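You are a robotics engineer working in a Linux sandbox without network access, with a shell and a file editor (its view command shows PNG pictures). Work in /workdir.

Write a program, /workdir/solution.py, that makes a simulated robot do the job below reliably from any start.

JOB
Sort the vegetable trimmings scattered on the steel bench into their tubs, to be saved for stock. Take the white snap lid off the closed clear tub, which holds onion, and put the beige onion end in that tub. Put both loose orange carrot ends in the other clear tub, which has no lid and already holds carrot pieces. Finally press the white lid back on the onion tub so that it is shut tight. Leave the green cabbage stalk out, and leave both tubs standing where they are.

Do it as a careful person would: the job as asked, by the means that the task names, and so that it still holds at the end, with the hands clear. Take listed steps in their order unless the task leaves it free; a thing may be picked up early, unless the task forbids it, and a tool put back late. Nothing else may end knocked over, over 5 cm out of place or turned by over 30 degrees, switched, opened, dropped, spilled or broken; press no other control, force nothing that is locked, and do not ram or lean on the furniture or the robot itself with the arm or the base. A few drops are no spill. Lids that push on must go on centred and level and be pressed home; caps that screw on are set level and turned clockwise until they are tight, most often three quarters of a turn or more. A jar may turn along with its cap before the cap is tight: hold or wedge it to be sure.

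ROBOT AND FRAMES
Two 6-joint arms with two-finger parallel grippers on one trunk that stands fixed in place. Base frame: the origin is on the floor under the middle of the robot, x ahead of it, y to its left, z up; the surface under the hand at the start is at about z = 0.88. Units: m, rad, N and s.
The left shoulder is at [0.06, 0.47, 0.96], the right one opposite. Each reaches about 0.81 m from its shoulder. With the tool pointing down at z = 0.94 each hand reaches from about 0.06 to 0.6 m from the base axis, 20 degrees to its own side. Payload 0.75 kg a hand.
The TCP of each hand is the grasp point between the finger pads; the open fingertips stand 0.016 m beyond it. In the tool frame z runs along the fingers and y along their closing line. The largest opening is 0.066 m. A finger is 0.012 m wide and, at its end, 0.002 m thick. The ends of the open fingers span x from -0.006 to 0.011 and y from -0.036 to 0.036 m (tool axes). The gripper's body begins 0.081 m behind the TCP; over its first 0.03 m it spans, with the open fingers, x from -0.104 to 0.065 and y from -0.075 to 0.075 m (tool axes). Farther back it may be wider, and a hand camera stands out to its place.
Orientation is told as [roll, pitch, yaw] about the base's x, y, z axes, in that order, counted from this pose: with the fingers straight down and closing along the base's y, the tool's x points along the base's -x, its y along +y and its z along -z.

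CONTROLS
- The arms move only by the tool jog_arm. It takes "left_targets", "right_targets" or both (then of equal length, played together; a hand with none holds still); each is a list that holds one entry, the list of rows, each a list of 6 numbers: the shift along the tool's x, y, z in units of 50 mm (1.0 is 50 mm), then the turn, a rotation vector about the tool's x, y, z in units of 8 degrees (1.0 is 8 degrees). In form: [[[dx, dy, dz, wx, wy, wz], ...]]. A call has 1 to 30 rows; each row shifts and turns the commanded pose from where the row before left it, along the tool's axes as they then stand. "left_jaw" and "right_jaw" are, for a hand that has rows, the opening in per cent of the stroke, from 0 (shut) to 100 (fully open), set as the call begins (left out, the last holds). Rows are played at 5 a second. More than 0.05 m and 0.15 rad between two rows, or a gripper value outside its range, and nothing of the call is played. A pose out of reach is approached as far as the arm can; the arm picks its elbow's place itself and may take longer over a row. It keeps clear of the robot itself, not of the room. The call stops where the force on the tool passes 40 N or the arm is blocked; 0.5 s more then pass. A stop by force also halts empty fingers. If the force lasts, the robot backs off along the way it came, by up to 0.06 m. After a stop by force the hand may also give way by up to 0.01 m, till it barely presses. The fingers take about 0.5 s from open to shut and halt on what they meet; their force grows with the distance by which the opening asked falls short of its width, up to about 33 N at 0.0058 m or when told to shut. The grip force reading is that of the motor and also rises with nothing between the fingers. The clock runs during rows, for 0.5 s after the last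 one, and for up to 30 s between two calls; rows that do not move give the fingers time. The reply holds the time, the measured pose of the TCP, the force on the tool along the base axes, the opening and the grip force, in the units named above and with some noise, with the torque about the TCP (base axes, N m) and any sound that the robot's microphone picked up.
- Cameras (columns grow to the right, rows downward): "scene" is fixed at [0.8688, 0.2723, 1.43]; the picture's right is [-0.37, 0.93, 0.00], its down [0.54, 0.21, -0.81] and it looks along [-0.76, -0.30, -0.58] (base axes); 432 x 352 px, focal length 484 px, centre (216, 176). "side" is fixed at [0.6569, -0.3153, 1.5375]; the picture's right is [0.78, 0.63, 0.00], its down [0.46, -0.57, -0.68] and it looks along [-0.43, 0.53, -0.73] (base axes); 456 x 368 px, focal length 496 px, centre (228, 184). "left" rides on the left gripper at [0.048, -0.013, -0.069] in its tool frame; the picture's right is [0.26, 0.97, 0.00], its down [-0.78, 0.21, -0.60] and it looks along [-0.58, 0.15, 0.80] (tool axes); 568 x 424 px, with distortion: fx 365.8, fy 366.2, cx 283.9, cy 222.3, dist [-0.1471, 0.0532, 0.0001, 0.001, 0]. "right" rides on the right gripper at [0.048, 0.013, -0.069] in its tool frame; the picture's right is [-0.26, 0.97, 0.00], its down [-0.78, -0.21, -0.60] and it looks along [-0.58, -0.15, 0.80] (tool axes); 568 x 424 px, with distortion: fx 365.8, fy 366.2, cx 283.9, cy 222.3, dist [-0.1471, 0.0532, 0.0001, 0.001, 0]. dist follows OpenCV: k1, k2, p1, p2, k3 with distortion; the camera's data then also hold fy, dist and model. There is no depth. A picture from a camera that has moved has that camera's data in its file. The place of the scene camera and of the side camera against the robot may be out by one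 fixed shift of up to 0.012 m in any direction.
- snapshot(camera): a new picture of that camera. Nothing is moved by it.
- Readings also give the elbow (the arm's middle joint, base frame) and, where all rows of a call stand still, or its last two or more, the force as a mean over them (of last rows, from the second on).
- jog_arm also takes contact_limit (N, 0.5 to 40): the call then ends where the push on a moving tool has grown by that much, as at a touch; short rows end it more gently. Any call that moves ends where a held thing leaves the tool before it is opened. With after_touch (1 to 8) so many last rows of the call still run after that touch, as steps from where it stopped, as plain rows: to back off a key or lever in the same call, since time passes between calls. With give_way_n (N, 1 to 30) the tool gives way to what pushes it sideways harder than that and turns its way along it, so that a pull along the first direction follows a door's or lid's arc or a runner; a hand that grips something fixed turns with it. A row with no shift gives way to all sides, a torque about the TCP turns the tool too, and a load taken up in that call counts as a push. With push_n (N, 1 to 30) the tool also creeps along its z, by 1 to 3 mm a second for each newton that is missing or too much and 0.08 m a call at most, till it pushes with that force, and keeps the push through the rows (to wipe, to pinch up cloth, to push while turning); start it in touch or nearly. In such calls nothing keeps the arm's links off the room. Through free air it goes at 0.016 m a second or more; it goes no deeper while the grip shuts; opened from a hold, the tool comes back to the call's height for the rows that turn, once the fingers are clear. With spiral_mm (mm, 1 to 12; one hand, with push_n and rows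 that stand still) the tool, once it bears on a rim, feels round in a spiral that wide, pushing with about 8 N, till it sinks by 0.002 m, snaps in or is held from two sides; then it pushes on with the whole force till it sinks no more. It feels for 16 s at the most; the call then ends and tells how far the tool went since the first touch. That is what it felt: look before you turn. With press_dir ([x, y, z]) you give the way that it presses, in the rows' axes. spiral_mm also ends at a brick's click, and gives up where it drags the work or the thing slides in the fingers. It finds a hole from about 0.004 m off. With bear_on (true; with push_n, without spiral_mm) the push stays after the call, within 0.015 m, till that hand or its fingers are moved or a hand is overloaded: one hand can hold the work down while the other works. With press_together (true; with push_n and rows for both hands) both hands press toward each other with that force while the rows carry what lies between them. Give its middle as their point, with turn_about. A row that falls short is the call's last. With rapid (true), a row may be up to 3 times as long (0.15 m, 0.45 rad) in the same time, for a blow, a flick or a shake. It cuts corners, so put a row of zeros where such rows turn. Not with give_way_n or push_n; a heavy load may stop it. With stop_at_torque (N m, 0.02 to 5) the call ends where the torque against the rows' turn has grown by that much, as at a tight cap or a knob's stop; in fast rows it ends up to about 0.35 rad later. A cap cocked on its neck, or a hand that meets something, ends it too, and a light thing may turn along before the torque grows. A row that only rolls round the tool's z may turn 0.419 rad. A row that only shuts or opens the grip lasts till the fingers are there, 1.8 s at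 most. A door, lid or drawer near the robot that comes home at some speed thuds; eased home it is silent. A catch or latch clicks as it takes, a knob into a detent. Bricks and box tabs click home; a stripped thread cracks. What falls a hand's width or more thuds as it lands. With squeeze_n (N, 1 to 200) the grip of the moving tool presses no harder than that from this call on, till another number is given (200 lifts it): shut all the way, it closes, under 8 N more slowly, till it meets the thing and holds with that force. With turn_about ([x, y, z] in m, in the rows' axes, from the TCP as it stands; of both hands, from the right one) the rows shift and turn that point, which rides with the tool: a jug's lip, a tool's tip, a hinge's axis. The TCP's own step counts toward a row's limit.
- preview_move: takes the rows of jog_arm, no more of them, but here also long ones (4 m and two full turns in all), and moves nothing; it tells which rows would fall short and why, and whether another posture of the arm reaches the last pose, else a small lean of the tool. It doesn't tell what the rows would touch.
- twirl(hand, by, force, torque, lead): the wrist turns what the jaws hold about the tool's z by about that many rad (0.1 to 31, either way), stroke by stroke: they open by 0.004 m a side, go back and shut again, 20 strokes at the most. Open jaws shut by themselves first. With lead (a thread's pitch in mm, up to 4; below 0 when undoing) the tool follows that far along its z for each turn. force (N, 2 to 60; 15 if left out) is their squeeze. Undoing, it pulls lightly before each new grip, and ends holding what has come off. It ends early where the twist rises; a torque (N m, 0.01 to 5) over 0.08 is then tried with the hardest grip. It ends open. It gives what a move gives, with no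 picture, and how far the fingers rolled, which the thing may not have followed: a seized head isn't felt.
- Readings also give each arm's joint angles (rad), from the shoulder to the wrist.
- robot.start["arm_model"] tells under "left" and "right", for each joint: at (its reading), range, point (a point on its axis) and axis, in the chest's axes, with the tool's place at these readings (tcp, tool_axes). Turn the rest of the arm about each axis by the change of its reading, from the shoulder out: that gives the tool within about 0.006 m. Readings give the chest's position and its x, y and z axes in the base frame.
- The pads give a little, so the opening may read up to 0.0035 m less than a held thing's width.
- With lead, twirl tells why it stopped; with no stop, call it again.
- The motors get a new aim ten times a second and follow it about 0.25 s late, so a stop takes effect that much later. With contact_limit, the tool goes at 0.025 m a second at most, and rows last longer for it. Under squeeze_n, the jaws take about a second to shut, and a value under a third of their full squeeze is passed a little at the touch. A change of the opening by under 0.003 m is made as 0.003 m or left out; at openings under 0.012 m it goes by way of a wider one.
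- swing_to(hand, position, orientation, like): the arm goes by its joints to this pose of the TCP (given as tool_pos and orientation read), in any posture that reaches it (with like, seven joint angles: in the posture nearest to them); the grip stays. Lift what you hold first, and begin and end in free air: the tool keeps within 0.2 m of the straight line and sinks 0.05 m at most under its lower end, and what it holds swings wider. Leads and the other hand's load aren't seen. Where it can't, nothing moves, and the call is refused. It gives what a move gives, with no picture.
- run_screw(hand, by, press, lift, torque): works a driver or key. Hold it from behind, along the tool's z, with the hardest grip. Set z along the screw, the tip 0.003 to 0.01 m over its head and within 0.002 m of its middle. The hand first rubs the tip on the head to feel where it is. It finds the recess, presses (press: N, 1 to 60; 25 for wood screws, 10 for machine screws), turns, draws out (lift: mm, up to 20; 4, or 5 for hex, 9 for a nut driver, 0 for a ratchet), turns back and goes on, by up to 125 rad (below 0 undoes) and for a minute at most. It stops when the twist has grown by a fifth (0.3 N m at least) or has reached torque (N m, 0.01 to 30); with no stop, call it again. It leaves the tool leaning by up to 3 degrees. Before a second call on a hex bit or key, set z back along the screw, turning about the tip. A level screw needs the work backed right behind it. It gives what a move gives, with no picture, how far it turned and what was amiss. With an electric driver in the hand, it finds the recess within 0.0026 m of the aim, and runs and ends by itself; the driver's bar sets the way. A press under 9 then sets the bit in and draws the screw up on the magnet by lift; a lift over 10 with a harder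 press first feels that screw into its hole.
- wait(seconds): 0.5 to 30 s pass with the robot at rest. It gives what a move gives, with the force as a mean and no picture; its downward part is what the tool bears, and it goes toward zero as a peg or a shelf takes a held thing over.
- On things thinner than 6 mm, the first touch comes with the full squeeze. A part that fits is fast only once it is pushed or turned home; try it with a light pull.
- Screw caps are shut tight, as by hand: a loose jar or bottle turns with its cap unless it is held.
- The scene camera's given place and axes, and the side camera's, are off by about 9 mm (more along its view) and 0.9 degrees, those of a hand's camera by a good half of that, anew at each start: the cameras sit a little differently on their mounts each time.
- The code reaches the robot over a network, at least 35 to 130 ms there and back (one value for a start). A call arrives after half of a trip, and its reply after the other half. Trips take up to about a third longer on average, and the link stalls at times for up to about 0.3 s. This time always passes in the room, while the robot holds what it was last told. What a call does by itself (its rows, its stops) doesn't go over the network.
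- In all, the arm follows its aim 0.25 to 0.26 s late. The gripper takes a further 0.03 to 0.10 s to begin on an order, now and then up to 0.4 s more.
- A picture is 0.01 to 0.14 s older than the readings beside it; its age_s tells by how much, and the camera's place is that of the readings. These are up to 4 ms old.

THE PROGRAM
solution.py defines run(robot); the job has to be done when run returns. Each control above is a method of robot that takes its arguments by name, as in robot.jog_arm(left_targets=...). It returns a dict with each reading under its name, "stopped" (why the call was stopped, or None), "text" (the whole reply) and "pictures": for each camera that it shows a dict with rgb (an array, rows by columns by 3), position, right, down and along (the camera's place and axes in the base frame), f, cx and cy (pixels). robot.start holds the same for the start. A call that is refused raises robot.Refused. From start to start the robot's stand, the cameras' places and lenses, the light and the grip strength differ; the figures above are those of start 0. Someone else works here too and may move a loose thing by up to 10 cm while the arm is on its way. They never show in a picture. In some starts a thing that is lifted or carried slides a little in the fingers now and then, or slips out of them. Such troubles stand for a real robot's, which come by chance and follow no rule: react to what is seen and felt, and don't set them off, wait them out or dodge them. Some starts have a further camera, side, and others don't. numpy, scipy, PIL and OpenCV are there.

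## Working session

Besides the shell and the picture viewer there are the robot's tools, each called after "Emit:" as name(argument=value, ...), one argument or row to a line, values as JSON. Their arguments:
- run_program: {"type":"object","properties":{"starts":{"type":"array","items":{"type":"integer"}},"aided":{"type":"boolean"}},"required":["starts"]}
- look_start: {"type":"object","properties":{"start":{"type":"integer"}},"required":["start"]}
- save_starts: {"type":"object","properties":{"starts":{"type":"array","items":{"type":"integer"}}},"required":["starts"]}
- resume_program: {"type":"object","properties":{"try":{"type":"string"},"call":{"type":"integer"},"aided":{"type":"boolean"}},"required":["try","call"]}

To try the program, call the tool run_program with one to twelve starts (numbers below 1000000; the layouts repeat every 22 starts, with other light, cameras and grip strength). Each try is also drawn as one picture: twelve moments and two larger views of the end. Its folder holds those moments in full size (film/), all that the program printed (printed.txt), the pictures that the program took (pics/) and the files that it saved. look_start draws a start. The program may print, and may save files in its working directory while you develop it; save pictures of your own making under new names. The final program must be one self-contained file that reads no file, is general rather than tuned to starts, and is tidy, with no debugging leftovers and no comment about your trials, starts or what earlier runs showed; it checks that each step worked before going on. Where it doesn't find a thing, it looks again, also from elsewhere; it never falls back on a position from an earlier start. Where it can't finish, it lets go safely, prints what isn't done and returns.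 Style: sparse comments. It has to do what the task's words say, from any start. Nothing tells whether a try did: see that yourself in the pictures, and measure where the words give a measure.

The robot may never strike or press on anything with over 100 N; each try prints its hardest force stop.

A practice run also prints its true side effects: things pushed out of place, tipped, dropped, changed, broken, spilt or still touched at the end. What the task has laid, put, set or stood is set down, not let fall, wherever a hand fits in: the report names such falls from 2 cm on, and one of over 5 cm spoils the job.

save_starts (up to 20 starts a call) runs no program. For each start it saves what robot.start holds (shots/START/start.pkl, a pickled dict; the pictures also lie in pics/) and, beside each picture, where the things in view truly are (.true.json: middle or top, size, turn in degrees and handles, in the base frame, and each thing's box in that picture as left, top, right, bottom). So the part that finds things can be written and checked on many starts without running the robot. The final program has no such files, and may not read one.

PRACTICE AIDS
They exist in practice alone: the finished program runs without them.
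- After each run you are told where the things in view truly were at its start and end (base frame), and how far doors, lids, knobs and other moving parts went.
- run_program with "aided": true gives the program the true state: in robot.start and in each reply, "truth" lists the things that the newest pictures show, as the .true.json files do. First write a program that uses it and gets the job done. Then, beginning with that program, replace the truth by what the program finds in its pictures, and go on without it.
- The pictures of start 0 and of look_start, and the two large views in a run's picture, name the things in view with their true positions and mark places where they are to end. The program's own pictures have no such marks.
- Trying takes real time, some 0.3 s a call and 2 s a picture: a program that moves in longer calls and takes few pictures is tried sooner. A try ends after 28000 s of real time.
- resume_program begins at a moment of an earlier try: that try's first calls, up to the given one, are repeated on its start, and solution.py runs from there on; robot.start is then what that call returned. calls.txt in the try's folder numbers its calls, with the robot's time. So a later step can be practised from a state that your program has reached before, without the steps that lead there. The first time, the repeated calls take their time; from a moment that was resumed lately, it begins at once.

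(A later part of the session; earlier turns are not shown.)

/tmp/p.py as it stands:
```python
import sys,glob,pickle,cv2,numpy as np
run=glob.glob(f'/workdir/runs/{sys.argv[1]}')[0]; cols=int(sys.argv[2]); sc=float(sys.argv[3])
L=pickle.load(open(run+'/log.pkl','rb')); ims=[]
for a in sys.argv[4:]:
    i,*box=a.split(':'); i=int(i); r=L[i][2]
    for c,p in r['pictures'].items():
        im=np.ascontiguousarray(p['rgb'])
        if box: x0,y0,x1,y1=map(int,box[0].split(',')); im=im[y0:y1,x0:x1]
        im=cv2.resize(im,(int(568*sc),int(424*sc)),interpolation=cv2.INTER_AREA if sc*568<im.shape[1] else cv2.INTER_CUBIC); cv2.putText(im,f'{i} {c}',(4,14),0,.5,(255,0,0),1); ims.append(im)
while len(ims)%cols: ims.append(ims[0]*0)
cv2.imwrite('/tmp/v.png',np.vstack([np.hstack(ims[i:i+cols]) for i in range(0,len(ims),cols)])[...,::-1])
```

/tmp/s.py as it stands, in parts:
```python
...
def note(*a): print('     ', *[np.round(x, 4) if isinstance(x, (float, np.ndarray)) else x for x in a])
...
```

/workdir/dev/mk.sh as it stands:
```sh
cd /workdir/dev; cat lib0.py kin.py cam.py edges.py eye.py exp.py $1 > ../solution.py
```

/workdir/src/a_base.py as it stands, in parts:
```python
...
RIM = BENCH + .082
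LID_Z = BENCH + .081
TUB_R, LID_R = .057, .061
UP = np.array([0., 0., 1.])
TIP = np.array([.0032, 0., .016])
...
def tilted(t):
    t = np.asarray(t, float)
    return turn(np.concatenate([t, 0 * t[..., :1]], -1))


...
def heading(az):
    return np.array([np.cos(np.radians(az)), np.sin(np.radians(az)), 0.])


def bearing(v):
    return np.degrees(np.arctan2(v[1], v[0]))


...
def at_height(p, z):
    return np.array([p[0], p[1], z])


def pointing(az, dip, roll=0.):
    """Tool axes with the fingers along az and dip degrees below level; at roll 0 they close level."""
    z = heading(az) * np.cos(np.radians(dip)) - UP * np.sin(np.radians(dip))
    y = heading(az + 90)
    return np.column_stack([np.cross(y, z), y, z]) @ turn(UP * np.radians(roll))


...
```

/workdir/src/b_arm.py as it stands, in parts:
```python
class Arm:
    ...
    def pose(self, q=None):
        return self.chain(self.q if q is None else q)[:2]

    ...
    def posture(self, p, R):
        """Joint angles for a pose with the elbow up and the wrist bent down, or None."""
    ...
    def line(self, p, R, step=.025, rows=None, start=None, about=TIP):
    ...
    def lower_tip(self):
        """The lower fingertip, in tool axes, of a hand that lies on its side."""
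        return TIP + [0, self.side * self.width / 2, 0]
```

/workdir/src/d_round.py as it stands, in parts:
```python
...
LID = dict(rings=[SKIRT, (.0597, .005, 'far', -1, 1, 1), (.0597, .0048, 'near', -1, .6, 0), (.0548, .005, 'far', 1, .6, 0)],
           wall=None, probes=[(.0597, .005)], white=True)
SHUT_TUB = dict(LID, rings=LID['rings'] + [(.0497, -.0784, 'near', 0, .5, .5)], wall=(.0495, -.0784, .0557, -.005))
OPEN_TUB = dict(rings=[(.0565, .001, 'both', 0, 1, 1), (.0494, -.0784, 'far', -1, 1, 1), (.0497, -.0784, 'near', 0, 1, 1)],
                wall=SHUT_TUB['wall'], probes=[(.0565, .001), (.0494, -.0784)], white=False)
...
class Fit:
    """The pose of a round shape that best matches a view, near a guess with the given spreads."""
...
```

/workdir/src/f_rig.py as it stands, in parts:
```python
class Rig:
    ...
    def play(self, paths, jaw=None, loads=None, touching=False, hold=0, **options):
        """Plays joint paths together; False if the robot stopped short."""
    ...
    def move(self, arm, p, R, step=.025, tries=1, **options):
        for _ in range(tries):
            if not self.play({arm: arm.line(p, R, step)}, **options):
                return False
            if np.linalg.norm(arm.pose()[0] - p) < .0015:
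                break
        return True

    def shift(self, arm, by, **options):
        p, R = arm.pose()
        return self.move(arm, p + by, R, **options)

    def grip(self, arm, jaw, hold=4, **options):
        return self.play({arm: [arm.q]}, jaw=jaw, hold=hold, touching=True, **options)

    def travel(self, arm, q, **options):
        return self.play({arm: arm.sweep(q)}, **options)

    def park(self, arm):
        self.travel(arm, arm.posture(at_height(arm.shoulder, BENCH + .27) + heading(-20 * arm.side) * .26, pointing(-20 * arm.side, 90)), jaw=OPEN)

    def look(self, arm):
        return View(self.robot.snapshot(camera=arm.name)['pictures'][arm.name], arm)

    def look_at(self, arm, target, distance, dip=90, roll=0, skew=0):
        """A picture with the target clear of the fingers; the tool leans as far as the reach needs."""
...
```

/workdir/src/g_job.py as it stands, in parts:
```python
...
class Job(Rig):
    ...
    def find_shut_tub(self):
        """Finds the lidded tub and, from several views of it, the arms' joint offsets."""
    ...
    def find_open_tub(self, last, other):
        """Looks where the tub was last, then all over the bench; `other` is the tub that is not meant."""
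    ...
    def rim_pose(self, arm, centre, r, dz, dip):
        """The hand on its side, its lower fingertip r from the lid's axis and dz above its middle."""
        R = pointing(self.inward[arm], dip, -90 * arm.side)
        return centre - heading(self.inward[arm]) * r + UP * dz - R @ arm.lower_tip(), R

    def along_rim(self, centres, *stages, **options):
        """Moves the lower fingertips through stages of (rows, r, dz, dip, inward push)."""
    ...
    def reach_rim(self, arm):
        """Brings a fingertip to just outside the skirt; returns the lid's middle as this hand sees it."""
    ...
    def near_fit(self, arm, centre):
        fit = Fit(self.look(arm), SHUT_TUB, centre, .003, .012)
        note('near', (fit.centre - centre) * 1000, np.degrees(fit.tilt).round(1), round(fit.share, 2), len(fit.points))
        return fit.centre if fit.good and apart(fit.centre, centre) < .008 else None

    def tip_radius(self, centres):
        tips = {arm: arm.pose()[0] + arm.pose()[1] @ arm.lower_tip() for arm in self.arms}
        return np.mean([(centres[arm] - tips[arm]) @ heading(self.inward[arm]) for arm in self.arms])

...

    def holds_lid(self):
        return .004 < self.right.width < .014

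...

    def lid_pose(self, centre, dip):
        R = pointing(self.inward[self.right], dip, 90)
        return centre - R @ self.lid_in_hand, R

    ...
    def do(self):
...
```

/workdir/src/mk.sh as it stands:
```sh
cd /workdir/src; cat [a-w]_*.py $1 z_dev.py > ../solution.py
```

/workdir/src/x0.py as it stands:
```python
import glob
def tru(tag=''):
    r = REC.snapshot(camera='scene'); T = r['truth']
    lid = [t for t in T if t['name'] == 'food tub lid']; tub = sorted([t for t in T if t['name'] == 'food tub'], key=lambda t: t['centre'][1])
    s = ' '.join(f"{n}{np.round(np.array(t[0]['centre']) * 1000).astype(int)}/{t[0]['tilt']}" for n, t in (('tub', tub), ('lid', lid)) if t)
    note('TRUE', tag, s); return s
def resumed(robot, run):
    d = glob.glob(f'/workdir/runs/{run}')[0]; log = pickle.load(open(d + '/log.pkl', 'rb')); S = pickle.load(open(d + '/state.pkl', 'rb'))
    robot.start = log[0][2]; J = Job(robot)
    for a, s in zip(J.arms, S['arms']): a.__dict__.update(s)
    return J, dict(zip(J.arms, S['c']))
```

```bash
cd /workdir/src; python3 - <<'E'
s=open('g_job.py').read()
a=s.index("    def tip_radius("); b=s.index("    def holds_lid(")
s=s[:a]+'''    def beside_rim(self, centres):
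        """Draws both fingertips back from the wall and finds the lid afresh; None if it is not there."""
        self.along_rim(centres, (4, .071, -.010, 14, 0))
        centres = {arm: self.near_fit(arm, centre) for arm, centre in centres.items()}
        return None if any(c is None for c in centres.values()) else centres

    def pry(self, centres, push):
        """The lower fingertips hold the wall just under the skirt, and a turn of the wrists levers the lid up."""
        self.sounds = ''
        for stage in ((3, .063, -.010, 8, 0), (3, .056, -.010, 8, 0), (4, .056, .001, 8, 0), (3, .054, .001, 8, push)):
            self.along_rim(centres, stage)
        r = np.mean([(centre - arm.fingertip()) @ heading(self.inward[arm]) for arm, centre in centres.items()])
        if r < .059:
            self.along_rim(centres, (4, r, .001, 38, push), (1, r, .001, 38, push), (1, r, -.003, 38, 4), (4, .055, -.009, 8, 0))
        return 'pop' in self.sounds

    def pinch_lid(self, centres):
        """The left fingertip pins the loose lid's far edge while the right hand gets under the near one."""
        left, right = self.arms
        pin, lift = {left: centres[left]}, {right: centres[right]}
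        self.along_rim(pin, (4, .072, .02, 30, 0), (3, .053, .017, 35, 0))
        self.along_rim(pin, (4, .053, .008, 35, 0))
        self.play({left: left.line(*self.rim_pose(left, centres[left], .053, .006, 35), rows=3)},
                  loads={left: [np.r_[-UP * push, left.lower_tip()] for push in (1, 3, 4)]})
        self.along_rim(lift, (3, .063, -.010, 18, 0))
        self.along_rim(lift, (3, .0555, -.010, 18, 0))
        self.along_rim(lift, (7, .055, .010, 18, 0))
        self.along_rim(lift, (4, .046, .010, 18, 0))
        tru('under')
        self.grip(right, 0, squeeze_n=30)
        tru('pinched')
        self.along_rim(pin, (3, .056, .03, 35, 0), (4, .11, .085, 35, 0))
        self.shift(right, UP * .04, step=.008)
        return self.holds_lid()

'''+s[b:]
a=s.index("    def lid_pose("); b=s.index("    def do(")
s=s[:a]+'''    def see_held_lid(self, view):
        """Finds the lid's middle and its axis, in the right tool's axes."""
        p, R = self.right.pose()
        axis = R @ self.lid_axis
        fit = Fit(view, LID, p + R @ self.lid_middle, .008, .07, tilt=(-axis[1], axis[0]))
        note('held lid', (fit.centre - p) @ R * 1000, np.degrees(tilted(fit.tilt)[:, 2] @ R).round(1), round(fit.share, 2), len(fit.points))
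        if fit.good:
            self.lid_middle, self.lid_axis = (fit.centre - p) @ R, tilted(fit.tilt)[:, 2] @ R
        return fit.good

    def lid_pose(self, centre, slope):
        """The right hand's pose at which the held lid is centred there, its far edge `slope` degrees down."""
        droop = np.degrees(np.arctan2(self.lid_axis[2], self.lid_axis[1]))
        R = pointing(self.inward[self.right], np.clip(slope - droop, 5, 25), 90)
        return centre - R @ self.lid_middle, R

    def lay_lid(self):
        """Hooks the far side of the skirt over the rim, then slides the finger out from under the near side."""
        left, right = self.arms
        inward = heading(self.inward[right])
        self.onion_tub = self.find_open_tub(self.onion_tub, self.carrot_tub)
        view = self.look_at(left, self.onion_tub, .26, dip=75)
        fit = Fit(view, OPEN_TUB, self.onion_tub, [.005, .005, .002], .01)
        note('tub', fit.centre, fit.share, len(fit.points))
        tub = fit.centre
        self.move(right, *self.lid_pose(tub + inward * .007 + UP * .05, 14), step=.015)
        for height in (.035, .016):
            self.look(right)
            self.see_held_lid(self.look(left))
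            self.move(right, *self.lid_pose(tub + inward * .007 + UP * height, 14), step=.006, tries=2)
        tru('low')
        self.grip(right, .02)
        tru('open')
        self.shift(right, -inward * .036 + UP * .002, step=.003)
        tru('out')
        self.shift(right, -inward * .03 + UP * .06)
        fit = Fit(self.look(left), LID, tub, .005, .06)
        note('laid', (fit.centre - tub) * 1000, np.degrees(fit.tilt).round(1), round(fit.share, 2), len(fit.points))

    def press_lid(self):
        right = self.right
        self.park(self.left)
        view = self.look_at(right, self.onion_tub, .24, dip=70)
        fit = Fit(view, SHUT_TUB, self.onion_tub, .008, .04)
        note('before press', (fit.centre - self.onion_tub) * 1000, np.degrees(fit.tilt).round(1), round(fit.share, 2), len(fit.points))
        R = pointing(bearing(fit.centre - right.shoulder), 52)
        p = fit.centre + UP * .006 - R @ TIP
        self.travel(right, right.posture(p + UP * .06, R), jaw=0)
        self.move(right, p + UP * .02, R)
        self.move(right, p, R, step=.005, touching=True)
        self.sounds = ''
        for push in range(6, 37, 3):
            path = right.line(at_height(p, right.pose()[0][2] - .0005), R, rows=2)
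            if not self.play({right: path}, loads={right: [np.r_[-UP * push, TIP]] * 2}) or 'snap' in self.sounds:
                break
        note('SNAP', self.sounds, push)
        self.shift(right, UP * .03, step=.01)
        self.shift(right, UP * .06)
        return 'snap' in self.sounds and push

'''+s[b:]
open('g_job.py','w').write(s)
s=open('b_arm.py').read()
s=s.replace("""        return TIP + [0, self.side * self.width / 2, 0]
""","""        return TIP + [0, self.side * self.width / 2, 0]

    def fingertip(self):
        p, R = self.pose()
        return p + R @ self.lower_tip()
""")
open('b_arm.py','w').write(s)
E
cat > x6.py <<'E'
def run(robot):
    J = Job(robot); L, R = J.arms
    J.park(R); J.find_shut_tub(); J.carrot_tub = J.onion_tub + [0, .26, 0]
    for cycle in range(2):
        J.park(R); J.park(L)
        centres = {arm: J.reach_rim(arm) for arm in (R, L)}
        for push in (10, 12, 14, 16, 18, 20, 23, 26):
            centres = J.beside_rim(centres)
            if J.pry(centres, push): break
        centres = J.beside_rim(centres); a = tru('popped')
        held = J.pinch_lid(centres); J.onion_tub = centres[L]
        J.lid_middle, J.lid_axis = np.array([.003, 0, .062]), np.array([0, 1., 0])
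        print('pop', push, a, 'held', held, R.width, tru('lifted'))
        if not held: return
        J.move(R, *J.lid_pose(J.onion_tub - heading(100) * .19 + UP * .06, 8), step=.015)
        REC.wait(seconds=30); REC.wait(seconds=30)
        J.lay_lid(); a = tru('laid')
        s = J.press_lid()
        print('laid', a, 'snap', s, tru('end'))
        if not s: return
E
sh mk.sh "x0.py x6.py"
```

```text
(no output)
```

Emit:
run_program(
  starts=[0,1,2,3],
  aided=true,
)

```text
start 0: the program ran to its end; ended at 217 s after 115 calls; force stops 1, the hardest at 48 N; side effects: none; picture: runs/029_start0/film.png
truly, at the start (base frame, m): food tub middle [0.45, -0.02, 0.921], turned 90.0 degrees; onion end middle [0.349, 0.059, 0.89], turned 90.0 degrees; carrot end middle [0.352, 0.153, 0.889], turned 91.0 degrees; food tub middle [0.45, 0.24, 0.921], turned 90.0 degrees; carrot end middle [0.455, 0.11, 0.888], turned 91.0 degrees; food tub lid middle [0.45, -0.02, 0.961], turned 90.0 degrees; old carrot piece middle [0.437, 0.238, 0.892], turned 101.0 degrees; ramekin middle [0.41, -0.16, 0.9], turned 90.0 degrees; peeled onion half middle [0.424, -0.02, 0.895], turned 90.0 degrees; old carrot piece middle [0.469, 0.246, 0.893], turned 101.0 degrees; cabbage stalk middle [0.371, 0.36, 0.89], turned 90.0 degrees; peeled onion half middle [0.463, -0.043, 0.895], turned 90.0 degrees; peeled onion half middle [0.463, 0.002, 0.895], turned 90.0 degrees; table spoon middle [0.623, 0.25, 0.885], turned -179.0 degrees; fork middle [0.627, 0.205, 0.885], turned 178.0 degrees; table spoon middle [0.621, 0.34, 0.885], turned -177.0 degrees
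truly, at the end (base frame, m): food tub middle [0.445, -0.012, 0.921], turned 86.0 degrees; onion end middle [0.349, 0.059, 0.89], turned 90.0 degrees; carrot end middle [0.352, 0.153, 0.889], turned 91.0 degrees; food tub middle [0.45, 0.24, 0.921], turned 90.0 degrees; carrot end middle [0.455, 0.11, 0.888], turned 91.0 degrees; peeled onion half middle [0.42, -0.013, 0.895], turned 87.0 degrees; peeled onion half middle [0.46, 0.004, 0.895], turned 85.0 degrees; peeled onion half middle [0.455, -0.037, 0.895], turned 87.0 degrees; food tub lid middle [0.428, -0.116, 0.916], turned -95.0 degrees; ramekin middle [0.41, -0.16, 0.9], turned 90.0 degrees; cabbage stalk middle [0.371, 0.36, 0.89], turned 90.0 degrees; old carrot piece middle [0.437, 0.238, 0.892], turned 101.0 degrees; old carrot piece middle [0.469, 0.246, 0.893], turned 101.0 degrees; fork middle [0.627, 0.205, 0.885], turned 178.0 degrees; water glass middle [0.725, 0.122, 0.938], turned 90.0 degrees; table spoon middle [0.623, 0.25, 0.885], turned -179.0 degrees
pop 14 tub[448 -25 921]/0 lid[448 -25 962]/0 held True 0.0073 tub[449 -28 921]/0 lid[ 448  -20 1021]/27
laid tub[445 -12 921]/0 lid[ 460  -97 1004]/43 snap False tub[445 -12 921]/0 lid[ 428 -116  916]/148

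start 1: the program ran to its end; ended at 211 s after 112 calls; force stops 1, the hardest at 46 N; side effects: onion tub was pushed out of place; picture: runs/029_start1/film.png
truly, at the start (base frame, m): food tub middle [0.4, -0.02, 0.921], turned 90.0 degrees; onion end middle [0.299, 0.059, 0.89], turned 90.0 degrees; carrot end middle [0.302, 0.153, 0.889], turned 91.0 degrees; food tub middle [0.4, 0.24, 0.921], turned 90.0 degrees; carrot end middle [0.405, 0.11, 0.888], turned 91.0 degrees; food tub lid middle [0.4, -0.02, 0.961], turned 90.0 degrees; old carrot piece middle [0.387, 0.238, 0.892], turned 101.0 degrees; peeled onion half middle [0.374, -0.02, 0.895], turned 90.0 degrees; old carrot piece middle [0.419, 0.246, 0.893], turned 101.0 degrees; peeled onion half middle [0.413, -0.043, 0.895], turned 90.0 degrees; cabbage stalk middle [0.321, 0.36, 0.89], turned 90.0 degrees; ramekin middle [0.36, -0.16, 0.9], turned 90.0 degrees; table spoon middle [0.573, 0.25, 0.885], turned -179.0 degrees; fork middle [0.577, 0.205, 0.885], turned 178.0 degrees; fork middle [0.587, 0.295, 0.885], turned -177.0 degrees; table spoon middle [0.571, 0.34, 0.885], turned -177.0 degrees
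truly, at the end (base frame, m): food tub middle [0.38, -0.08, 0.921], turned 96.0 degrees; onion end middle [0.299, 0.059, 0.89], turned 90.0 degrees; carrot end middle [0.302, 0.153, 0.889], turned 91.0 degrees; food tub middle [0.4, 0.24, 0.921], turned 90.0 degrees; carrot end middle [0.405, 0.11, 0.888], turned 91.0 degrees; peeled onion half middle [0.398, -0.061, 0.895], turned 94.0 degrees; peeled onion half middle [0.355, -0.086, 0.895], turned 104.0 degrees; peeled onion half middle [0.392, -0.103, 0.895], turned 95.0 degrees; ramekin middle [0.357, -0.164, 0.9], turned 92.0 degrees; food tub lid middle [0.391, -0.218, 0.906], turned 63.0 degrees; cabbage stalk middle [0.321, 0.36, 0.89], turned 90.0 degrees; old carrot piece middle [0.387, 0.238, 0.892], turned 101.0 degrees; old carrot piece middle [0.419, 0.246, 0.893], turned 101.0 degrees; dinner plate middle [0.6, -0.26, 0.892], turned 90.0 degrees; fork middle [0.577, 0.205, 0.885], turned 178.0 degrees; sponge middle [0.54, 0.44, 0.896]
pop 14 tub[391 -29 921]/0 lid[391 -28 962]/0 held True 0.0061 tub[391 -38 921]/0 lid[ 391  -28 1012]/30
laid tub[405 -89 921]/0 lid[ 407 -116  997]/69 snap False tub[380 -80 921]/0 lid[ 391 -218  906]/21

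start 2: the program ran to its end; ended at 222 s after 115 calls; force stops 1, the hardest at 43 N; side effects: onion tub was pushed out of place; picture: runs/029_start2/film.png
truly, at the start (base frame, m): food tub middle [0.4, 0.03, 0.921], turned 90.0 degrees; onion end middle [0.299, 0.109, 0.89], turned 90.0 degrees; carrot end middle [0.302, 0.203, 0.889], turned 91.0 degrees; food tub middle [0.4, 0.29, 0.921], turned 90.0 degrees; carrot end middle [0.405, 0.16, 0.888], turned 91.0 degrees; old carrot piece middle [0.387, 0.288, 0.892], turned 101.0 degrees; old carrot piece middle [0.419, 0.296, 0.893], turned 101.0 degrees; cabbage stalk middle [0.321, 0.41, 0.89], turned 90.0 degrees; food tub lid middle [0.4, 0.03, 0.961], turned 90.0 degrees; table spoon middle [0.573, 0.3, 0.885], turned -179.0 degrees; peeled onion half middle [0.413, 0.052, 0.895], turned 90.0 degrees; peeled onion half middle [0.374, 0.03, 0.895], turned 90.0 degrees; fork middle [0.577, 0.255, 0.885], turned 178.0 degrees; table spoon middle [0.571, 0.39, 0.885], turned -177.0 degrees; fork middle [0.587, 0.345, 0.885], turned -177.0 degrees; peeled onion half middle [0.413, 0.007, 0.895], turned 90.0 degrees
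truly, at the end (base frame, m): food tub middle [0.387, -0.023, 0.921], turned 98.0 degrees; onion end middle [0.299, 0.109, 0.89], turned 90.0 degrees; carrot end middle [0.302, 0.203, 0.889], turned 91.0 degrees; food tub middle [0.4, 0.29, 0.921], turned 90.0 degrees; carrot end middle [0.405, 0.16, 0.888], turned 91.0 degrees; peeled onion half middle [0.397, 0.0, 0.895], turned 97.0 degrees; peeled onion half middle [0.36, -0.028, 0.895], turned 99.0 degrees; peeled onion half middle [0.402, -0.044, 0.895], turned 98.0 degrees; ramekin middle [0.359, -0.111, 0.9], turned 90.0 degrees; food tub lid middle [0.362, -0.18, 0.906], turned 34.0 degrees; cabbage stalk middle [0.321, 0.41, 0.89], turned 90.0 degrees; old carrot piece middle [0.387, 0.288, 0.892], turned 101.0 degrees; old carrot piece middle [0.419, 0.296, 0.893], turned 101.0 degrees; dinner plate middle [0.6, -0.21, 0.892], turned 90.0 degrees; fork middle [0.577, 0.255, 0.885], turned 178.0 degrees; water glass middle [0.675, 0.172, 0.938], turned 90.0 degrees
pop 14 tub[392  22 921]/0 lid[392  22 962]/0 held True 0.0065 tub[393  15 921]/0 lid[ 392   24 1016]/31
laid tub[402 -36 921]/0 lid[ 407  -70 1002]/75 snap False tub[387 -23 921]/0 lid[ 362 -180  906]/21

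start 3: the program ran to its end; ended at 210 s after 108 calls; force stops 1, the hardest at 40 N; side effects: onion tub was pushed out of place; picture: runs/029_start3/film.png
truly, at the start (base frame, m): food tub middle [0.45, -0.02, 0.921], turned 90.0 degrees; onion end middle [0.349, 0.059, 0.89], turned 90.0 degrees; carrot end middle [0.352, 0.153, 0.889], turned 91.0 degrees; food tub middle [0.45, 0.24, 0.921], turned 90.0 degrees; carrot end middle [0.455, 0.11, 0.888], turned 91.0 degrees; food tub lid middle [0.45, -0.02, 0.961], turned 90.0 degrees; old carrot piece middle [0.437, 0.238, 0.892], turned 101.0 degrees; ramekin middle [0.41, -0.16, 0.9], turned 90.0 degrees; peeled onion half middle [0.424, -0.02, 0.895], turned 90.0 degrees; old carrot piece middle [0.469, 0.246, 0.893], turned 101.0 degrees; cabbage stalk middle [0.371, 0.36, 0.89], turned 90.0 degrees; peeled onion half middle [0.463, 0.002, 0.895], turned 90.0 degrees; table spoon middle [0.623, 0.25, 0.885], turned -179.0 degrees; fork middle [0.627, 0.205, 0.885], turned 178.0 degrees; table spoon middle [0.621, 0.34, 0.885], turned -177.0 degrees; fork middle [0.637, 0.295, 0.885], turned -177.0 degrees
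truly, at the end (base frame, m): food tub middle [0.424, -0.066, 0.921], turned 91.0 degrees; onion end middle [0.349, 0.059, 0.89], turned 90.0 degrees; carrot end middle [0.352, 0.153, 0.889], turned 91.0 degrees; food tub middle [0.45, 0.24, 0.921], turned 90.0 degrees; carrot end middle [0.455, 0.11, 0.888], turned 91.0 degrees; peeled onion half middle [0.44, -0.045, 0.895], turned 97.0 degrees; peeled onion half middle [0.402, -0.066, 0.895], turned 98.0 degrees; peeled onion half middle [0.436, -0.089, 0.895], turned 98.0 degrees; ramekin middle [0.41, -0.161, 0.9], turned 89.0 degrees; food tub lid middle [0.438, -0.216, 0.907], turned 56.0 degrees; cabbage stalk middle [0.371, 0.36, 0.89], turned 90.0 degrees; old carrot piece middle [0.437, 0.238, 0.892], turned 101.0 degrees; old carrot piece middle [0.469, 0.246, 0.893], turned 101.0 degrees; dinner plate middle [0.65, -0.26, 0.892], turned 90.0 degrees; fork middle [0.627, 0.205, 0.885], turned 178.0 degrees; water glass middle [0.725, 0.122, 0.938], turned 90.0 degrees
pop 12 tub[447 -24 921]/0 lid[447 -24 962]/0 held True 0.0076 tub[447 -27 921]/0 lid[ 443  -19 1021]/26
laid tub[455 -88 921]/0 lid[ 458 -109  995]/71 snap False tub[424 -66 921]/0 lid[ 438 -216  907]/22
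```

```bash
cd /workdir; for s in 0 2; do python3 /tmp/tr.py 029_start$s | awk '/TRUE popped/{f=1} f' | grep -v "pic *$" | grep -v "^#.*scene pic" | cut -c1-170 | head -42 | grep -v ' rim '; echo; done; grep -n "right" runs/029_start2/trace.txt | grep -v " n=" | tail -4 | cut -c1-60; grep -n " left " runs/029_start2/trace.txt | grep -v " n=" | tail -4 | cut -c1-60
```

```text
    TRUE popped tub[448 -25 921]/0 lid[448 -25 962]/0
    TRUE under tub[448 -25 922]/1 lid[448 -23 970]/10
    TRUE pinched tub[449 -27 921]/0 lid[448 -20 984]/26
    TRUE lifted tub[449 -28 921]/0 lid[448 -20 1021]/27
#79 left pic left tub[.449,-.028,.921]/0 tub lid[.484,-.218,.999]/26
    open tub [0.4451 -0.0295 0.9615] 0.7025 111
#81 left pic tub lid[.484,-.218,.999]/27
    tub [0.445 -0.0291 0.962 ] 0.6503 93
#83 right pic right tub[.449,-.028,.921]/0 tub lid[.446,-.031,.992]/34
    held lid [4.2786 -18.3876 58.5555] [-2.9 55.3 14.5] 0.57 39
#87 right pic right tub[.447,-.019,.921]/0 tub lid[.449,-.025,.984]/28
#88 left pic left tub[.447,-.019,.921]/0
    held lid [4.0308 -15.1179 58.5412] [-3. 56.3 10.2] 0.58 40
    TRUE low tub[445 -12 922]/1 lid[447 -22 977]/16
    TRUE open tub[445 -12 921]/0 lid[448 -23 975]/13
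    TRUE out tub[445 -12 921]/0 lid[453 -56 973]/10
#97 left pic left tub[.445,-.012,.921]/0 tub lid[.46,-.097,1.004]/43
    laid [5.5992 8.7743 -9.3087] [3.3 -0.2] 0.52 37
    TRUE laid tub[445 -12 921]/0 lid[460 -97 1004]/43
#101 right pic right tub[.445,-.012,.921]/0 tub lid[.427,-.115,.916]/148
    before press [1.7885 23.2332 -11.8819] [-2.4 1.1] 0.7 69
#112 press_lid<module> right n=2 p=[0.44,-0.0145,0.9447] F=[3.4,4.5,4.1] w=0.0003 t=214.7 stopped in row 2 (right hand): the force on the tool passed its limit at 48 N (t
    SNAP 27
#113 move<shift right n=4 p=[0.4411,-0.0129,0.9805] F=[-1.1,-1.0,-10.0] w=0.0 t=216.2  ['stops so far: 1,the hardest at 48 N']
#114 move<shift right n=3 p=[0.4419,-0.0122,1.0392] F=[0.1,-2.1,-9.1] w=0.0 t=217.3  ['stops so far: 1,the hardest at 48 N']
    TRUE end tub[445 -12 921]/0 lid[428 -116 916]/148

    TRUE popped tub[392 22 921]/0 lid[392 22 962]/0
    TRUE under tub[392 22 921]/0 lid[391 23 970]/9
    TRUE pinched tub[391 20 921]/0 lid[391 26 983]/25
    TRUE lifted tub[393 15 921]/0 lid[392 24 1016]/31
#79 left pic left tub[.393,.015,.921]/0 tub lid[.423,-.175,1.002]/25
    open tub [0.3849 0.0172 0.9618] 0.828 130
    tub [0.3847 0.0172 0.9615] 0.8311 123
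#83 right pic right tub[.391,.017,.921]/0 tub lid[.388,.013,.992]/31
#84 left pic left tub[.391,.017,.921]/0 tub lid[.389,.014,.992]/31
    held lid [3.9281 -18.8961 55.3192] [-0.3 55.8 13.1] 0.82 56
#86 right pic tub lid[.392,.024,.996]/23
    held lid [4.3768 -20.4477 54.8568] [-0.5 55.1 15.6] 0.68 47
    TRUE low tub[391 17 921]/0 lid[391 25 981]/23
    TRUE open tub[391 17 921]/0 lid[391 25 978]/19
    TRUE out tub[395 -11 921]/0 lid[395 -8 980]/20
#95 left pic left tub[.402,-.036,.921]/0 tub lid[.407,-.069,1.001]/74
    laid [-2.4969 -5.3839 0.8411] [2. 2.1] 0.43 30
    TRUE laid tub[402 -36 921]/0 lid[407 -70 1002]/75
#99 right pic right tub[.402,-.036,.921]/0 tub lid[.367,-.156,.918]/26
    before press [2.2162 -7.2414 -7.7789] [1.6 -0.7] 0.29 28
#112 press_lid<module> right n=2 p=[0.3877,-0.0042,0.9231] F=[-3.1,-2.1,1.8] w=0.0 t=219.3 stopped in row 2 (right hand): the force on the tool passed its limit at 43 N (
    SNAP 33
#113 move<shift right n=4 p=[0.388,-0.0028,0.9602] F=[0.7,0.6,-8.7] w=0.0 t=220.7  ['stops so far: 1,the hardest at 43 N']
#114 move<shift right n=3 p=[0.3873,-0.003,1.0202] F=[0.6,0.8,-8.1] w=0.0 t=221.9  ['stops so far: 1,the hardest at 43 N']
    TRUE end tub[387 -23 921]/0 lid[362 -180 906]/21

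94:#59 near_fit<beside_rim<run<run right tub=[0.392, 0.022, 
133:#83 lay_lid<run<run<<module> right tub=[0.391, 0.017, 0.
137:#86 lay_lid<run<run<<module> right tub=[0.391, 0.017, 0.
156:#99 look_at<press_lid<run<run right tub=[0.402, -0.036, 
130:#81 look_at<lay_lid<run<run left tub=[0.393, 0.015, 0.92
134:#84 lay_lid<run<run<<module> left tub=[0.391, 0.017, 0.9
138:#87 lay_lid<run<run<<module> left tub=[0.391, 0.017, 0.9
150:#95 lay_lid<run<run<<module> left tub=[0.402, -0.036, 0.
```

```bash
cd /workdir; grep -B1 "TRUE \(low\|open\|out\)" runs/029_start2/trace.txt | cut -c1-40; python3 /tmp/p.py 029_start2 3 0.75 83 84 86 90:100,60,330,230 92:100,60,330,230 94:100,60,330,230
```

```text
#89 lay_lid<run<run<<module> scene tub=[
      TRUE low tub[391  17 921]/0 lid[39
--
#91 lay_lid<run<run<<module> scene tub=[
      TRUE open tub[391  17 921]/0 lid[3
--
#93 lay_lid<run<run<<module> scene tub=[
      TRUE out tub[395 -11 921]/0 lid[39
```

View /tmp/v.png

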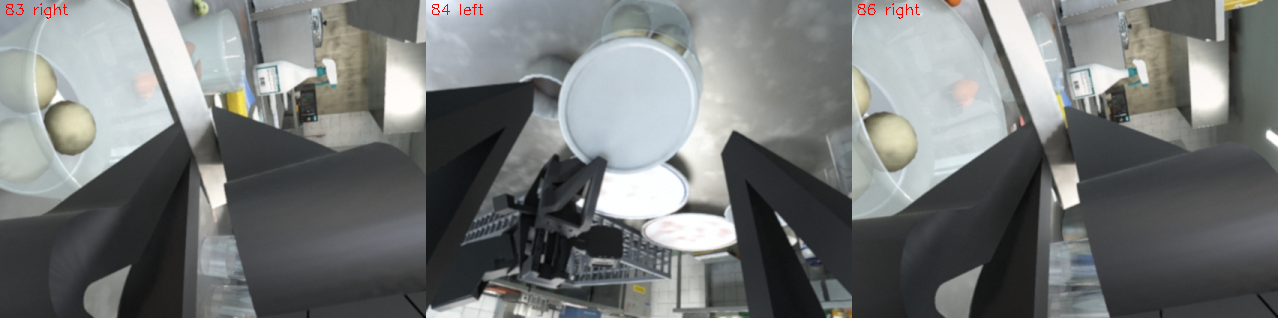

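```bash
cd /workdir/src; python3 - <<'E'
s=open('g_job.py').read()
s=s.replace("""        self.along_rim(lift, (4, .046, .010, 18, 0))
        tru('under')
        self.grip(right, 0, squeeze_n=30)
        tru('pinched')
        self.along_rim(pin, (3, .056, .03, 35, 0), (4, .11, .085, 35, 0))
        self.shift(right, UP * .04, step=.008)
""","""        self.along_rim(lift, (4, .047, .010, 18, 0))
        self.grip(right, 0, squeeze_n=30)
        self.along_rim(pin, (3, .056, .03, 35, 0), (4, .11, .085, 35, 0))
        self.along_rim(lift, (4, .032, .055, 12, 0), (4, .032, .095, 8, 0))
        self.lid_edge, self.lid_slope = np.array([.003, 0, 0]), np.radians(20)
""")
a=s.index("    def see_held_lid("); b=s.index("    def press_lid(")
s=s[:a]+'''    def see_held_lid(self, view):
        """Finds how the lid hangs in the right hand: its slope, and its near edge in tool axes."""
        (p, R), inward = self.right.pose(), heading(self.inward[self.right])
        tilt = np.cross(UP, inward)[:2] * self.lid_slope
        fit = Fit(view, LID, p + R @ self.lid_edge + tilted(tilt) @ inward * LID_R, .008, .09, tilt)
        across = tilted(fit.tilt) @ inward
        note('held lid', (fit.centre - across * LID_R - p) @ R * 1000, np.degrees(fit.tilt).round(1), round(fit.share, 2), len(fit.points))
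        if fit.share > .5:
            self.lid_edge, self.lid_slope = (fit.centre - across * LID_R - p) @ R * [1, 0, 1], -np.arcsin(across[2])
        return fit.share > .5

    def lid_pose(self, tub, slope, lift):
        """The right hand's pose at which a lid of this slope has the far side of its skirt
        a little beyond the tub's rim and `lift` above it."""
        az = self.inward[self.right]
        edge = at_height(tub, RIM + lift + .005 + .119 * np.sin(slope)) + heading(az) * (.064 - .119 * np.cos(slope) + .005 * np.sin(slope))
        R = pointing(az, 8, 90)
        return edge - R @ self.lid_edge, R

    def lay_lid(self):
        """Hooks the far side of the skirt over the rim, then slides the finger out from under the near side."""
        left, right = self.arms
        self.onion_tub = self.find_open_tub(self.onion_tub, self.carrot_tub)
        view = self.look_at(left, self.onion_tub, .26, dip=75)
        fit = Fit(view, OPEN_TUB, self.onion_tub, [.005, .005, .002], .01)
        note('tub', fit.centre, fit.share, len(fit.points))
        tub = fit.centre
        self.move(right, *self.lid_pose(tub, self.lid_slope, .04), step=.015)
        for lift in (.012, -.004):
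            self.see_held_lid(self.look(left))
            self.move(right, *self.lid_pose(tub, self.lid_slope, lift), step=.006, tries=2)
        tru('touch')
        self.move(right, *self.lid_pose(tub, np.radians(16), -.007), step=.004)
        tru('low')
        self.grip(right, .03)
        tru('open')
        centre = {right: at_height(right.fingertip() + heading(self.inward[right]) * .042, LID_Z)}
        self.along_rim(centre, (5, .053, .013, 8, 0))
        tru('hook')
        self.along_rim(centre, (6, .058, .009, 40, 0), (7, .08, .009, 40, 0))
        tru('out')
        self.along_rim(centre, (4, .11, .085, 35, 0))
        fit = Fit(self.look(left), LID, tub, .005, .06)
        note('laid', (fit.centre - tub) * 1000, np.degrees(fit.tilt).round(1), round(fit.share, 2), len(fit.points))

'''+s[b:]
open('g_job.py','w').write(s)
s=open('x6.py').read()
s=s.replace("        J.lid_middle, J.lid_axis = np.array([.003, 0, .062]), np.array([0, 1., 0])\n","")
s=s.replace("J.move(R, *J.lid_pose(J.onion_tub - heading(100) * .19 + UP * .06, 8), step=.015)","J.shift(R, -heading(100) * .2, step=.015)")
s=s.replace("        s = J.press_lid()\n","        if int(a.split('/')[-1]) > 2: print('laid', a); return\n        s = J.press_lid()\n")
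open('x6.py','w').write(s)
E
sh mk.sh "x0.py x6.py"
```

```text
(no output)
```

Emit:
run_program(
  starts=[0,1,2],
  aided=true,
)

```text
start 0: the program ran to its end; ended at 373 s after 183 calls; force stops 0; side effects: none; picture: runs/030_start0/film.png
truly, at the start (base frame, m): food tub middle [0.45, -0.02, 0.921], turned 90.0 degrees; onion end middle [0.349, 0.059, 0.89], turned 90.0 degrees; carrot end middle [0.352, 0.153, 0.889], turned 91.0 degrees; food tub middle [0.45, 0.24, 0.921], turned 90.0 degrees; carrot end middle [0.455, 0.11, 0.888], turned 91.0 degrees; food tub lid middle [0.45, -0.02, 0.961], turned 90.0 degrees; old carrot piece middle [0.437, 0.238, 0.892], turned 101.0 degrees; ramekin middle [0.41, -0.16, 0.9], turned 90.0 degrees; peeled onion half middle [0.424, -0.02, 0.895], turned 90.0 degrees; old carrot piece middle [0.469, 0.246, 0.893], turned 101.0 degrees; cabbage stalk middle [0.371, 0.36, 0.89], turned 90.0 degrees; peeled onion half middle [0.463, -0.043, 0.895], turned 90.0 degrees; peeled onion half middle [0.463, 0.002, 0.895], turned 90.0 degrees; table spoon middle [0.623, 0.25, 0.885], turned -179.0 degrees; fork middle [0.627, 0.205, 0.885], turned 178.0 degrees; table spoon middle [0.621, 0.34, 0.885], turned -177.0 degrees
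truly, at the end (base frame, m): food tub middle [0.452, -0.035, 0.921], turned 88.0 degrees; onion end middle [0.349, 0.059, 0.89], turned 90.0 degrees; carrot end middle [0.352, 0.153, 0.889], turned 91.0 degrees; food tub middle [0.45, 0.24, 0.921], turned 90.0 degrees; carrot end middle [0.455, 0.11, 0.888], turned 91.0 degrees; food tub lid middle [0.452, -0.035, 0.961], turned 89.0 degrees; peeled onion half middle [0.462, -0.056, 0.895], turned 86.0 degrees; peeled onion half middle [0.426, -0.031, 0.895], turned 88.0 degrees; peeled onion half middle [0.462, -0.012, 0.895], turned 81.0 degrees; ramekin middle [0.41, -0.16, 0.9], turned 90.0 degrees; cabbage stalk middle [0.371, 0.36, 0.89], turned 90.0 degrees; old carrot piece middle [0.437, 0.238, 0.892], turned 101.0 degrees; old carrot piece middle [0.469, 0.246, 0.893], turned 101.0 degrees; dinner plate middle [0.65, -0.26, 0.892], turned 90.0 degrees; fork middle [0.627, 0.205, 0.885], turned 178.0 degrees; water glass middle [0.725, 0.122, 0.938], turned 90.0 degrees
pop 12 tub[450 -22 921]/0 lid[450 -22 962]/0 held True 0.0073 tub[449 -23 921]/0 lid[ 445  -13 1044]/15
laid tub[450 -24 921]/0 lid[449 -24 962]/0 snap 15 tub[448 -27 921]/0 lid[448 -27 961]/0
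pop 10 tub[449 -26 921]/0 lid[449 -26 962]/0 held True 0.0066 tub[448 -32 921]/0 lid[ 446  -19 1045]/20
laid tub[451 -31 921]/0 lid[452 -31 962]/0 snap 15 tub[452 -35 921]/0 lid[452 -35 961]/0

start 1: the program ran to its end; ended at 185 s after 89 calls; force stops 0; side effects: none; picture: runs/030_start1/film.png
truly, at the start (base frame, m): food tub middle [0.4, -0.02, 0.921], turned 90.0 degrees; onion end middle [0.299, 0.059, 0.89], turned 90.0 degrees; carrot end middle [0.302, 0.153, 0.889], turned 91.0 degrees; food tub middle [0.4, 0.24, 0.921], turned 90.0 degrees; carrot end middle [0.405, 0.11, 0.888], turned 91.0 degrees; food tub lid middle [0.4, -0.02, 0.961], turned 90.0 degrees; old carrot piece middle [0.387, 0.238, 0.892], turned 101.0 degrees; peeled onion half middle [0.374, -0.02, 0.895], turned 90.0 degrees; old carrot piece middle [0.419, 0.246, 0.893], turned 101.0 degrees; peeled onion half middle [0.413, -0.043, 0.895], turned 90.0 degrees; cabbage stalk middle [0.321, 0.36, 0.89], turned 90.0 degrees; ramekin middle [0.36, -0.16, 0.9], turned 90.0 degrees; table spoon middle [0.573, 0.25, 0.885], turned -179.0 degrees; fork middle [0.577, 0.205, 0.885], turned 178.0 degrees; fork middle [0.587, 0.295, 0.885], turned -177.0 degrees; table spoon middle [0.571, 0.34, 0.885], turned -177.0 degrees
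truly, at the end (base frame, m): food tub middle [0.398, -0.032, 0.921], turned 87.0 degrees; onion end middle [0.299, 0.059, 0.89], turned 90.0 degrees; carrot end middle [0.302, 0.153, 0.889], turned 91.0 degrees; food tub middle [0.4, 0.24, 0.921], turned 90.0 degrees; carrot end middle [0.405, 0.11, 0.888], turned 91.0 degrees; food tub lid middle [0.396, -0.026, 0.965], turned 88.0 degrees; ramekin middle [0.36, -0.16, 0.9], turned 90.0 degrees; peeled onion half middle [0.408, -0.054, 0.895], turned 91.0 degrees; peeled onion half middle [0.372, -0.029, 0.895], turned 92.0 degrees; peeled onion half middle [0.409, -0.012, 0.895], turned 81.0 degrees; dinner plate middle [0.6, -0.26, 0.892], turned 90.0 degrees; old carrot piece middle [0.387, 0.238, 0.892], turned 101.0 degrees; old carrot piece middle [0.419, 0.246, 0.893], turned 101.0 degrees; fork middle [0.577, 0.205, 0.885], turned 178.0 degrees; table spoon middle [0.573, 0.25, 0.885], turned -179.0 degrees; cabbage stalk middle [0.321, 0.36, 0.89], turned 90.0 degrees
pop 12 tub[396 -24 921]/0 lid[396 -24 962]/0 held True 0.0062 tub[397 -29 921]/0 lid[ 396  -17 1037]/22
laid tub[398 -32 921]/0 lid[396 -26 965]/5

start 2: the program ran to its end; ended at 194 s after 90 calls; force stops 0; side effects: none; picture: runs/030_start2/film.png
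truly, at the start (base frame, m): food tub middle [0.4, 0.03, 0.921], turned 90.0 degrees; onion end middle [0.299, 0.109, 0.89], turned 90.0 degrees; carrot end middle [0.302, 0.203, 0.889], turned 91.0 degrees; food tub middle [0.4, 0.29, 0.921], turned 90.0 degrees; carrot end middle [0.405, 0.16, 0.888], turned 91.0 degrees; old carrot piece middle [0.387, 0.288, 0.892], turned 101.0 degrees; old carrot piece middle [0.419, 0.296, 0.893], turned 101.0 degrees; cabbage stalk middle [0.321, 0.41, 0.89], turned 90.0 degrees; food tub lid middle [0.4, 0.03, 0.961], turned 90.0 degrees; table spoon middle [0.573, 0.3, 0.885], turned -179.0 degrees; peeled onion half middle [0.413, 0.052, 0.895], turned 90.0 degrees; peeled onion half middle [0.374, 0.03, 0.895], turned 90.0 degrees; fork middle [0.577, 0.255, 0.885], turned 178.0 degrees; table spoon middle [0.571, 0.39, 0.885], turned -177.0 degrees; fork middle [0.587, 0.345, 0.885], turned -177.0 degrees; peeled onion half middle [0.413, 0.007, 0.895], turned 90.0 degrees
truly, at the end (base frame, m): food tub middle [0.4, 0.007, 0.921], turned 87.0 degrees; onion end middle [0.299, 0.109, 0.89], turned 90.0 degrees; carrot end middle [0.302, 0.203, 0.889], turned 91.0 degrees; food tub middle [0.4, 0.29, 0.921], turned 90.0 degrees; carrot end middle [0.405, 0.16, 0.888], turned 91.0 degrees; food tub lid middle [0.401, 0.011, 0.965], turned 86.0 degrees; ramekin middle [0.36, -0.11, 0.9], turned 90.0 degrees; peeled onion half middle [0.412, -0.016, 0.895], turned 87.0 degrees; peeled onion half middle [0.374, 0.009, 0.895], turned 87.0 degrees; peeled onion half middle [0.414, 0.029, 0.895], turned 86.0 degrees; dinner plate middle [0.6, -0.21, 0.892], turned 90.0 degrees; old carrot piece middle [0.387, 0.288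, 0.892], turned 101.0 degrees; old carrot piece middle [0.419, 0.296, 0.893], turned 101.0 degrees; fork middle [0.577, 0.255, 0.885], turned 178.0 degrees; soup bowl middle [0.745, 0.015, 0.912], turned 90.0 degrees; cabbage stalk middle [0.321, 0.41, 0.89], turned 90.0 degrees
pop 12 tub[396  28 921]/0 lid[396  28 962]/0 held True 0.0072 tub[397  27 921]/0 lid[ 396   41 1038]/18
laid tub[400   7 921]/0 lid[401  11 965]/5
```

```bash
cd /workdir; for s in 0 1 2; do python3 /tmp/tr.py 030_start$s | awk '/TRUE lifted/{f=1} f' | grep -v "^#.* pic" | cut -c1-170 | head -17 | grep -v '^ *open tub\|(4,0.11'; echo; done
```

```text
    TRUE lifted tub[449 -23 921]/0 lid[445 -13 1044]/15
    tub [0.4461 -0.0256 0.9615] 0.6783 97
    held lid [5.1816 -0.7116 0.074 ] [-21.5 -3.9] 0.87 61
    held lid [4.7237 -1.9699 -1.3565] [-21.1 -4.1] 0.7 49
    TRUE touch tub[449 -23 921]/0 lid[448 -11 982]/22
    TRUE low tub[449 -23 921]/1 lid[448 -12 977]/19
    TRUE open tub[449 -23 921]/0 lid[448 -13 972]/14
    rim (5,0.053,0.013,8,0) [([54.1,1.6,9.9])]
    TRUE hook tub[449 -23 921]/0 lid[449 -21 968]/8
    rim (7,0.08,0.009,40,0) [([81.2,-0.9,2.9])]
    TRUE out tub[450 -24 921]/0 lid[449 -24 962]/0
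    laid [1.33 -1.6022 -0.6355] [-0.9 -0.2] 0.87 62
    TRUE laid tub[450 -24 921]/0 lid[449 -24 962]/0
    before press [0.0854 -0.4363 0.9477] [-0.1 0.1] 0.94 89
#100 press_lid<module> right n=2 p=[0.44,-0.0283,0.9854] F=[-0.7,1.1,21.2] w=0.0 t=204.2  ['heard: snap']

    TRUE lifted tub[397 -29 921]/0 lid[396 -17 1037]/22
    tub [0.3904 -0.0263 0.9617] 0.7872 111
    held lid [3.4405 -1.6778 -3.3432] [-21. -2.6] 0.85 52
    held lid [2.8252 -1.7171 -3.614 ] [-21. -1.7] 0.67 44
    TRUE touch tub[397 -29 921]/0 lid[393 -14 978]/23
    TRUE low tub[398 -32 921]/0 lid[394 -17 976]/21
    TRUE open tub[398 -32 921]/0 lid[395 -18 970]/12
    rim (5,0.053,0.013,8,0) [([53.6,-1.4,12.2])]
    TRUE hook tub[398 -32 921]/0 lid[396 -25 969]/10
    rim (7,0.08,0.009,40,0) [([81.4,-0.6,8.3])]
    TRUE out tub[398 -32 921]/0 lid[396 -26 965]/5
    laid [0.5894 1.3555 2.3317] [-6.1 -1. ] 0.79 55
    TRUE laid tub[398 -32 921]/0 lid[396 -26 965]/5

    TRUE lifted tub[397 27 921]/0 lid[396 41 1038]/18
    tub [0.39 0.0299 0.961 ] 0.8472 122
    held lid [0.7535 -5.3855 -2.8721] [-25.9 -3.7] 0.7 48
    held lid [0.423 -2.3813 -1.8303] [-27.4 -4.1] 0.81 55
    TRUE touch tub[397 27 921]/0 lid[395 44 987]/30
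    TRUE low tub[397 25 921]/0 lid[396 37 977]/20
    TRUE open tub[397 25 921]/0 lid[396 37 972]/14
    rim (5,0.053,0.013,8,0) [([52.8,-0.1,10.3])]
    TRUE hook tub[397 25 921]/0 lid[397 30 968]/8
    rim (7,0.08,0.009,40,0) [([79.4,0.8,2.3])]
    TRUE out tub[400 7 921]/0 lid[401 10 967]/6
    laid [4.3873 -18.4636 2.9728] [-2.3 -0.3] 0.67 47
    TRUE laid tub[400 7 921]/0 lid[401 11 965]/5
```

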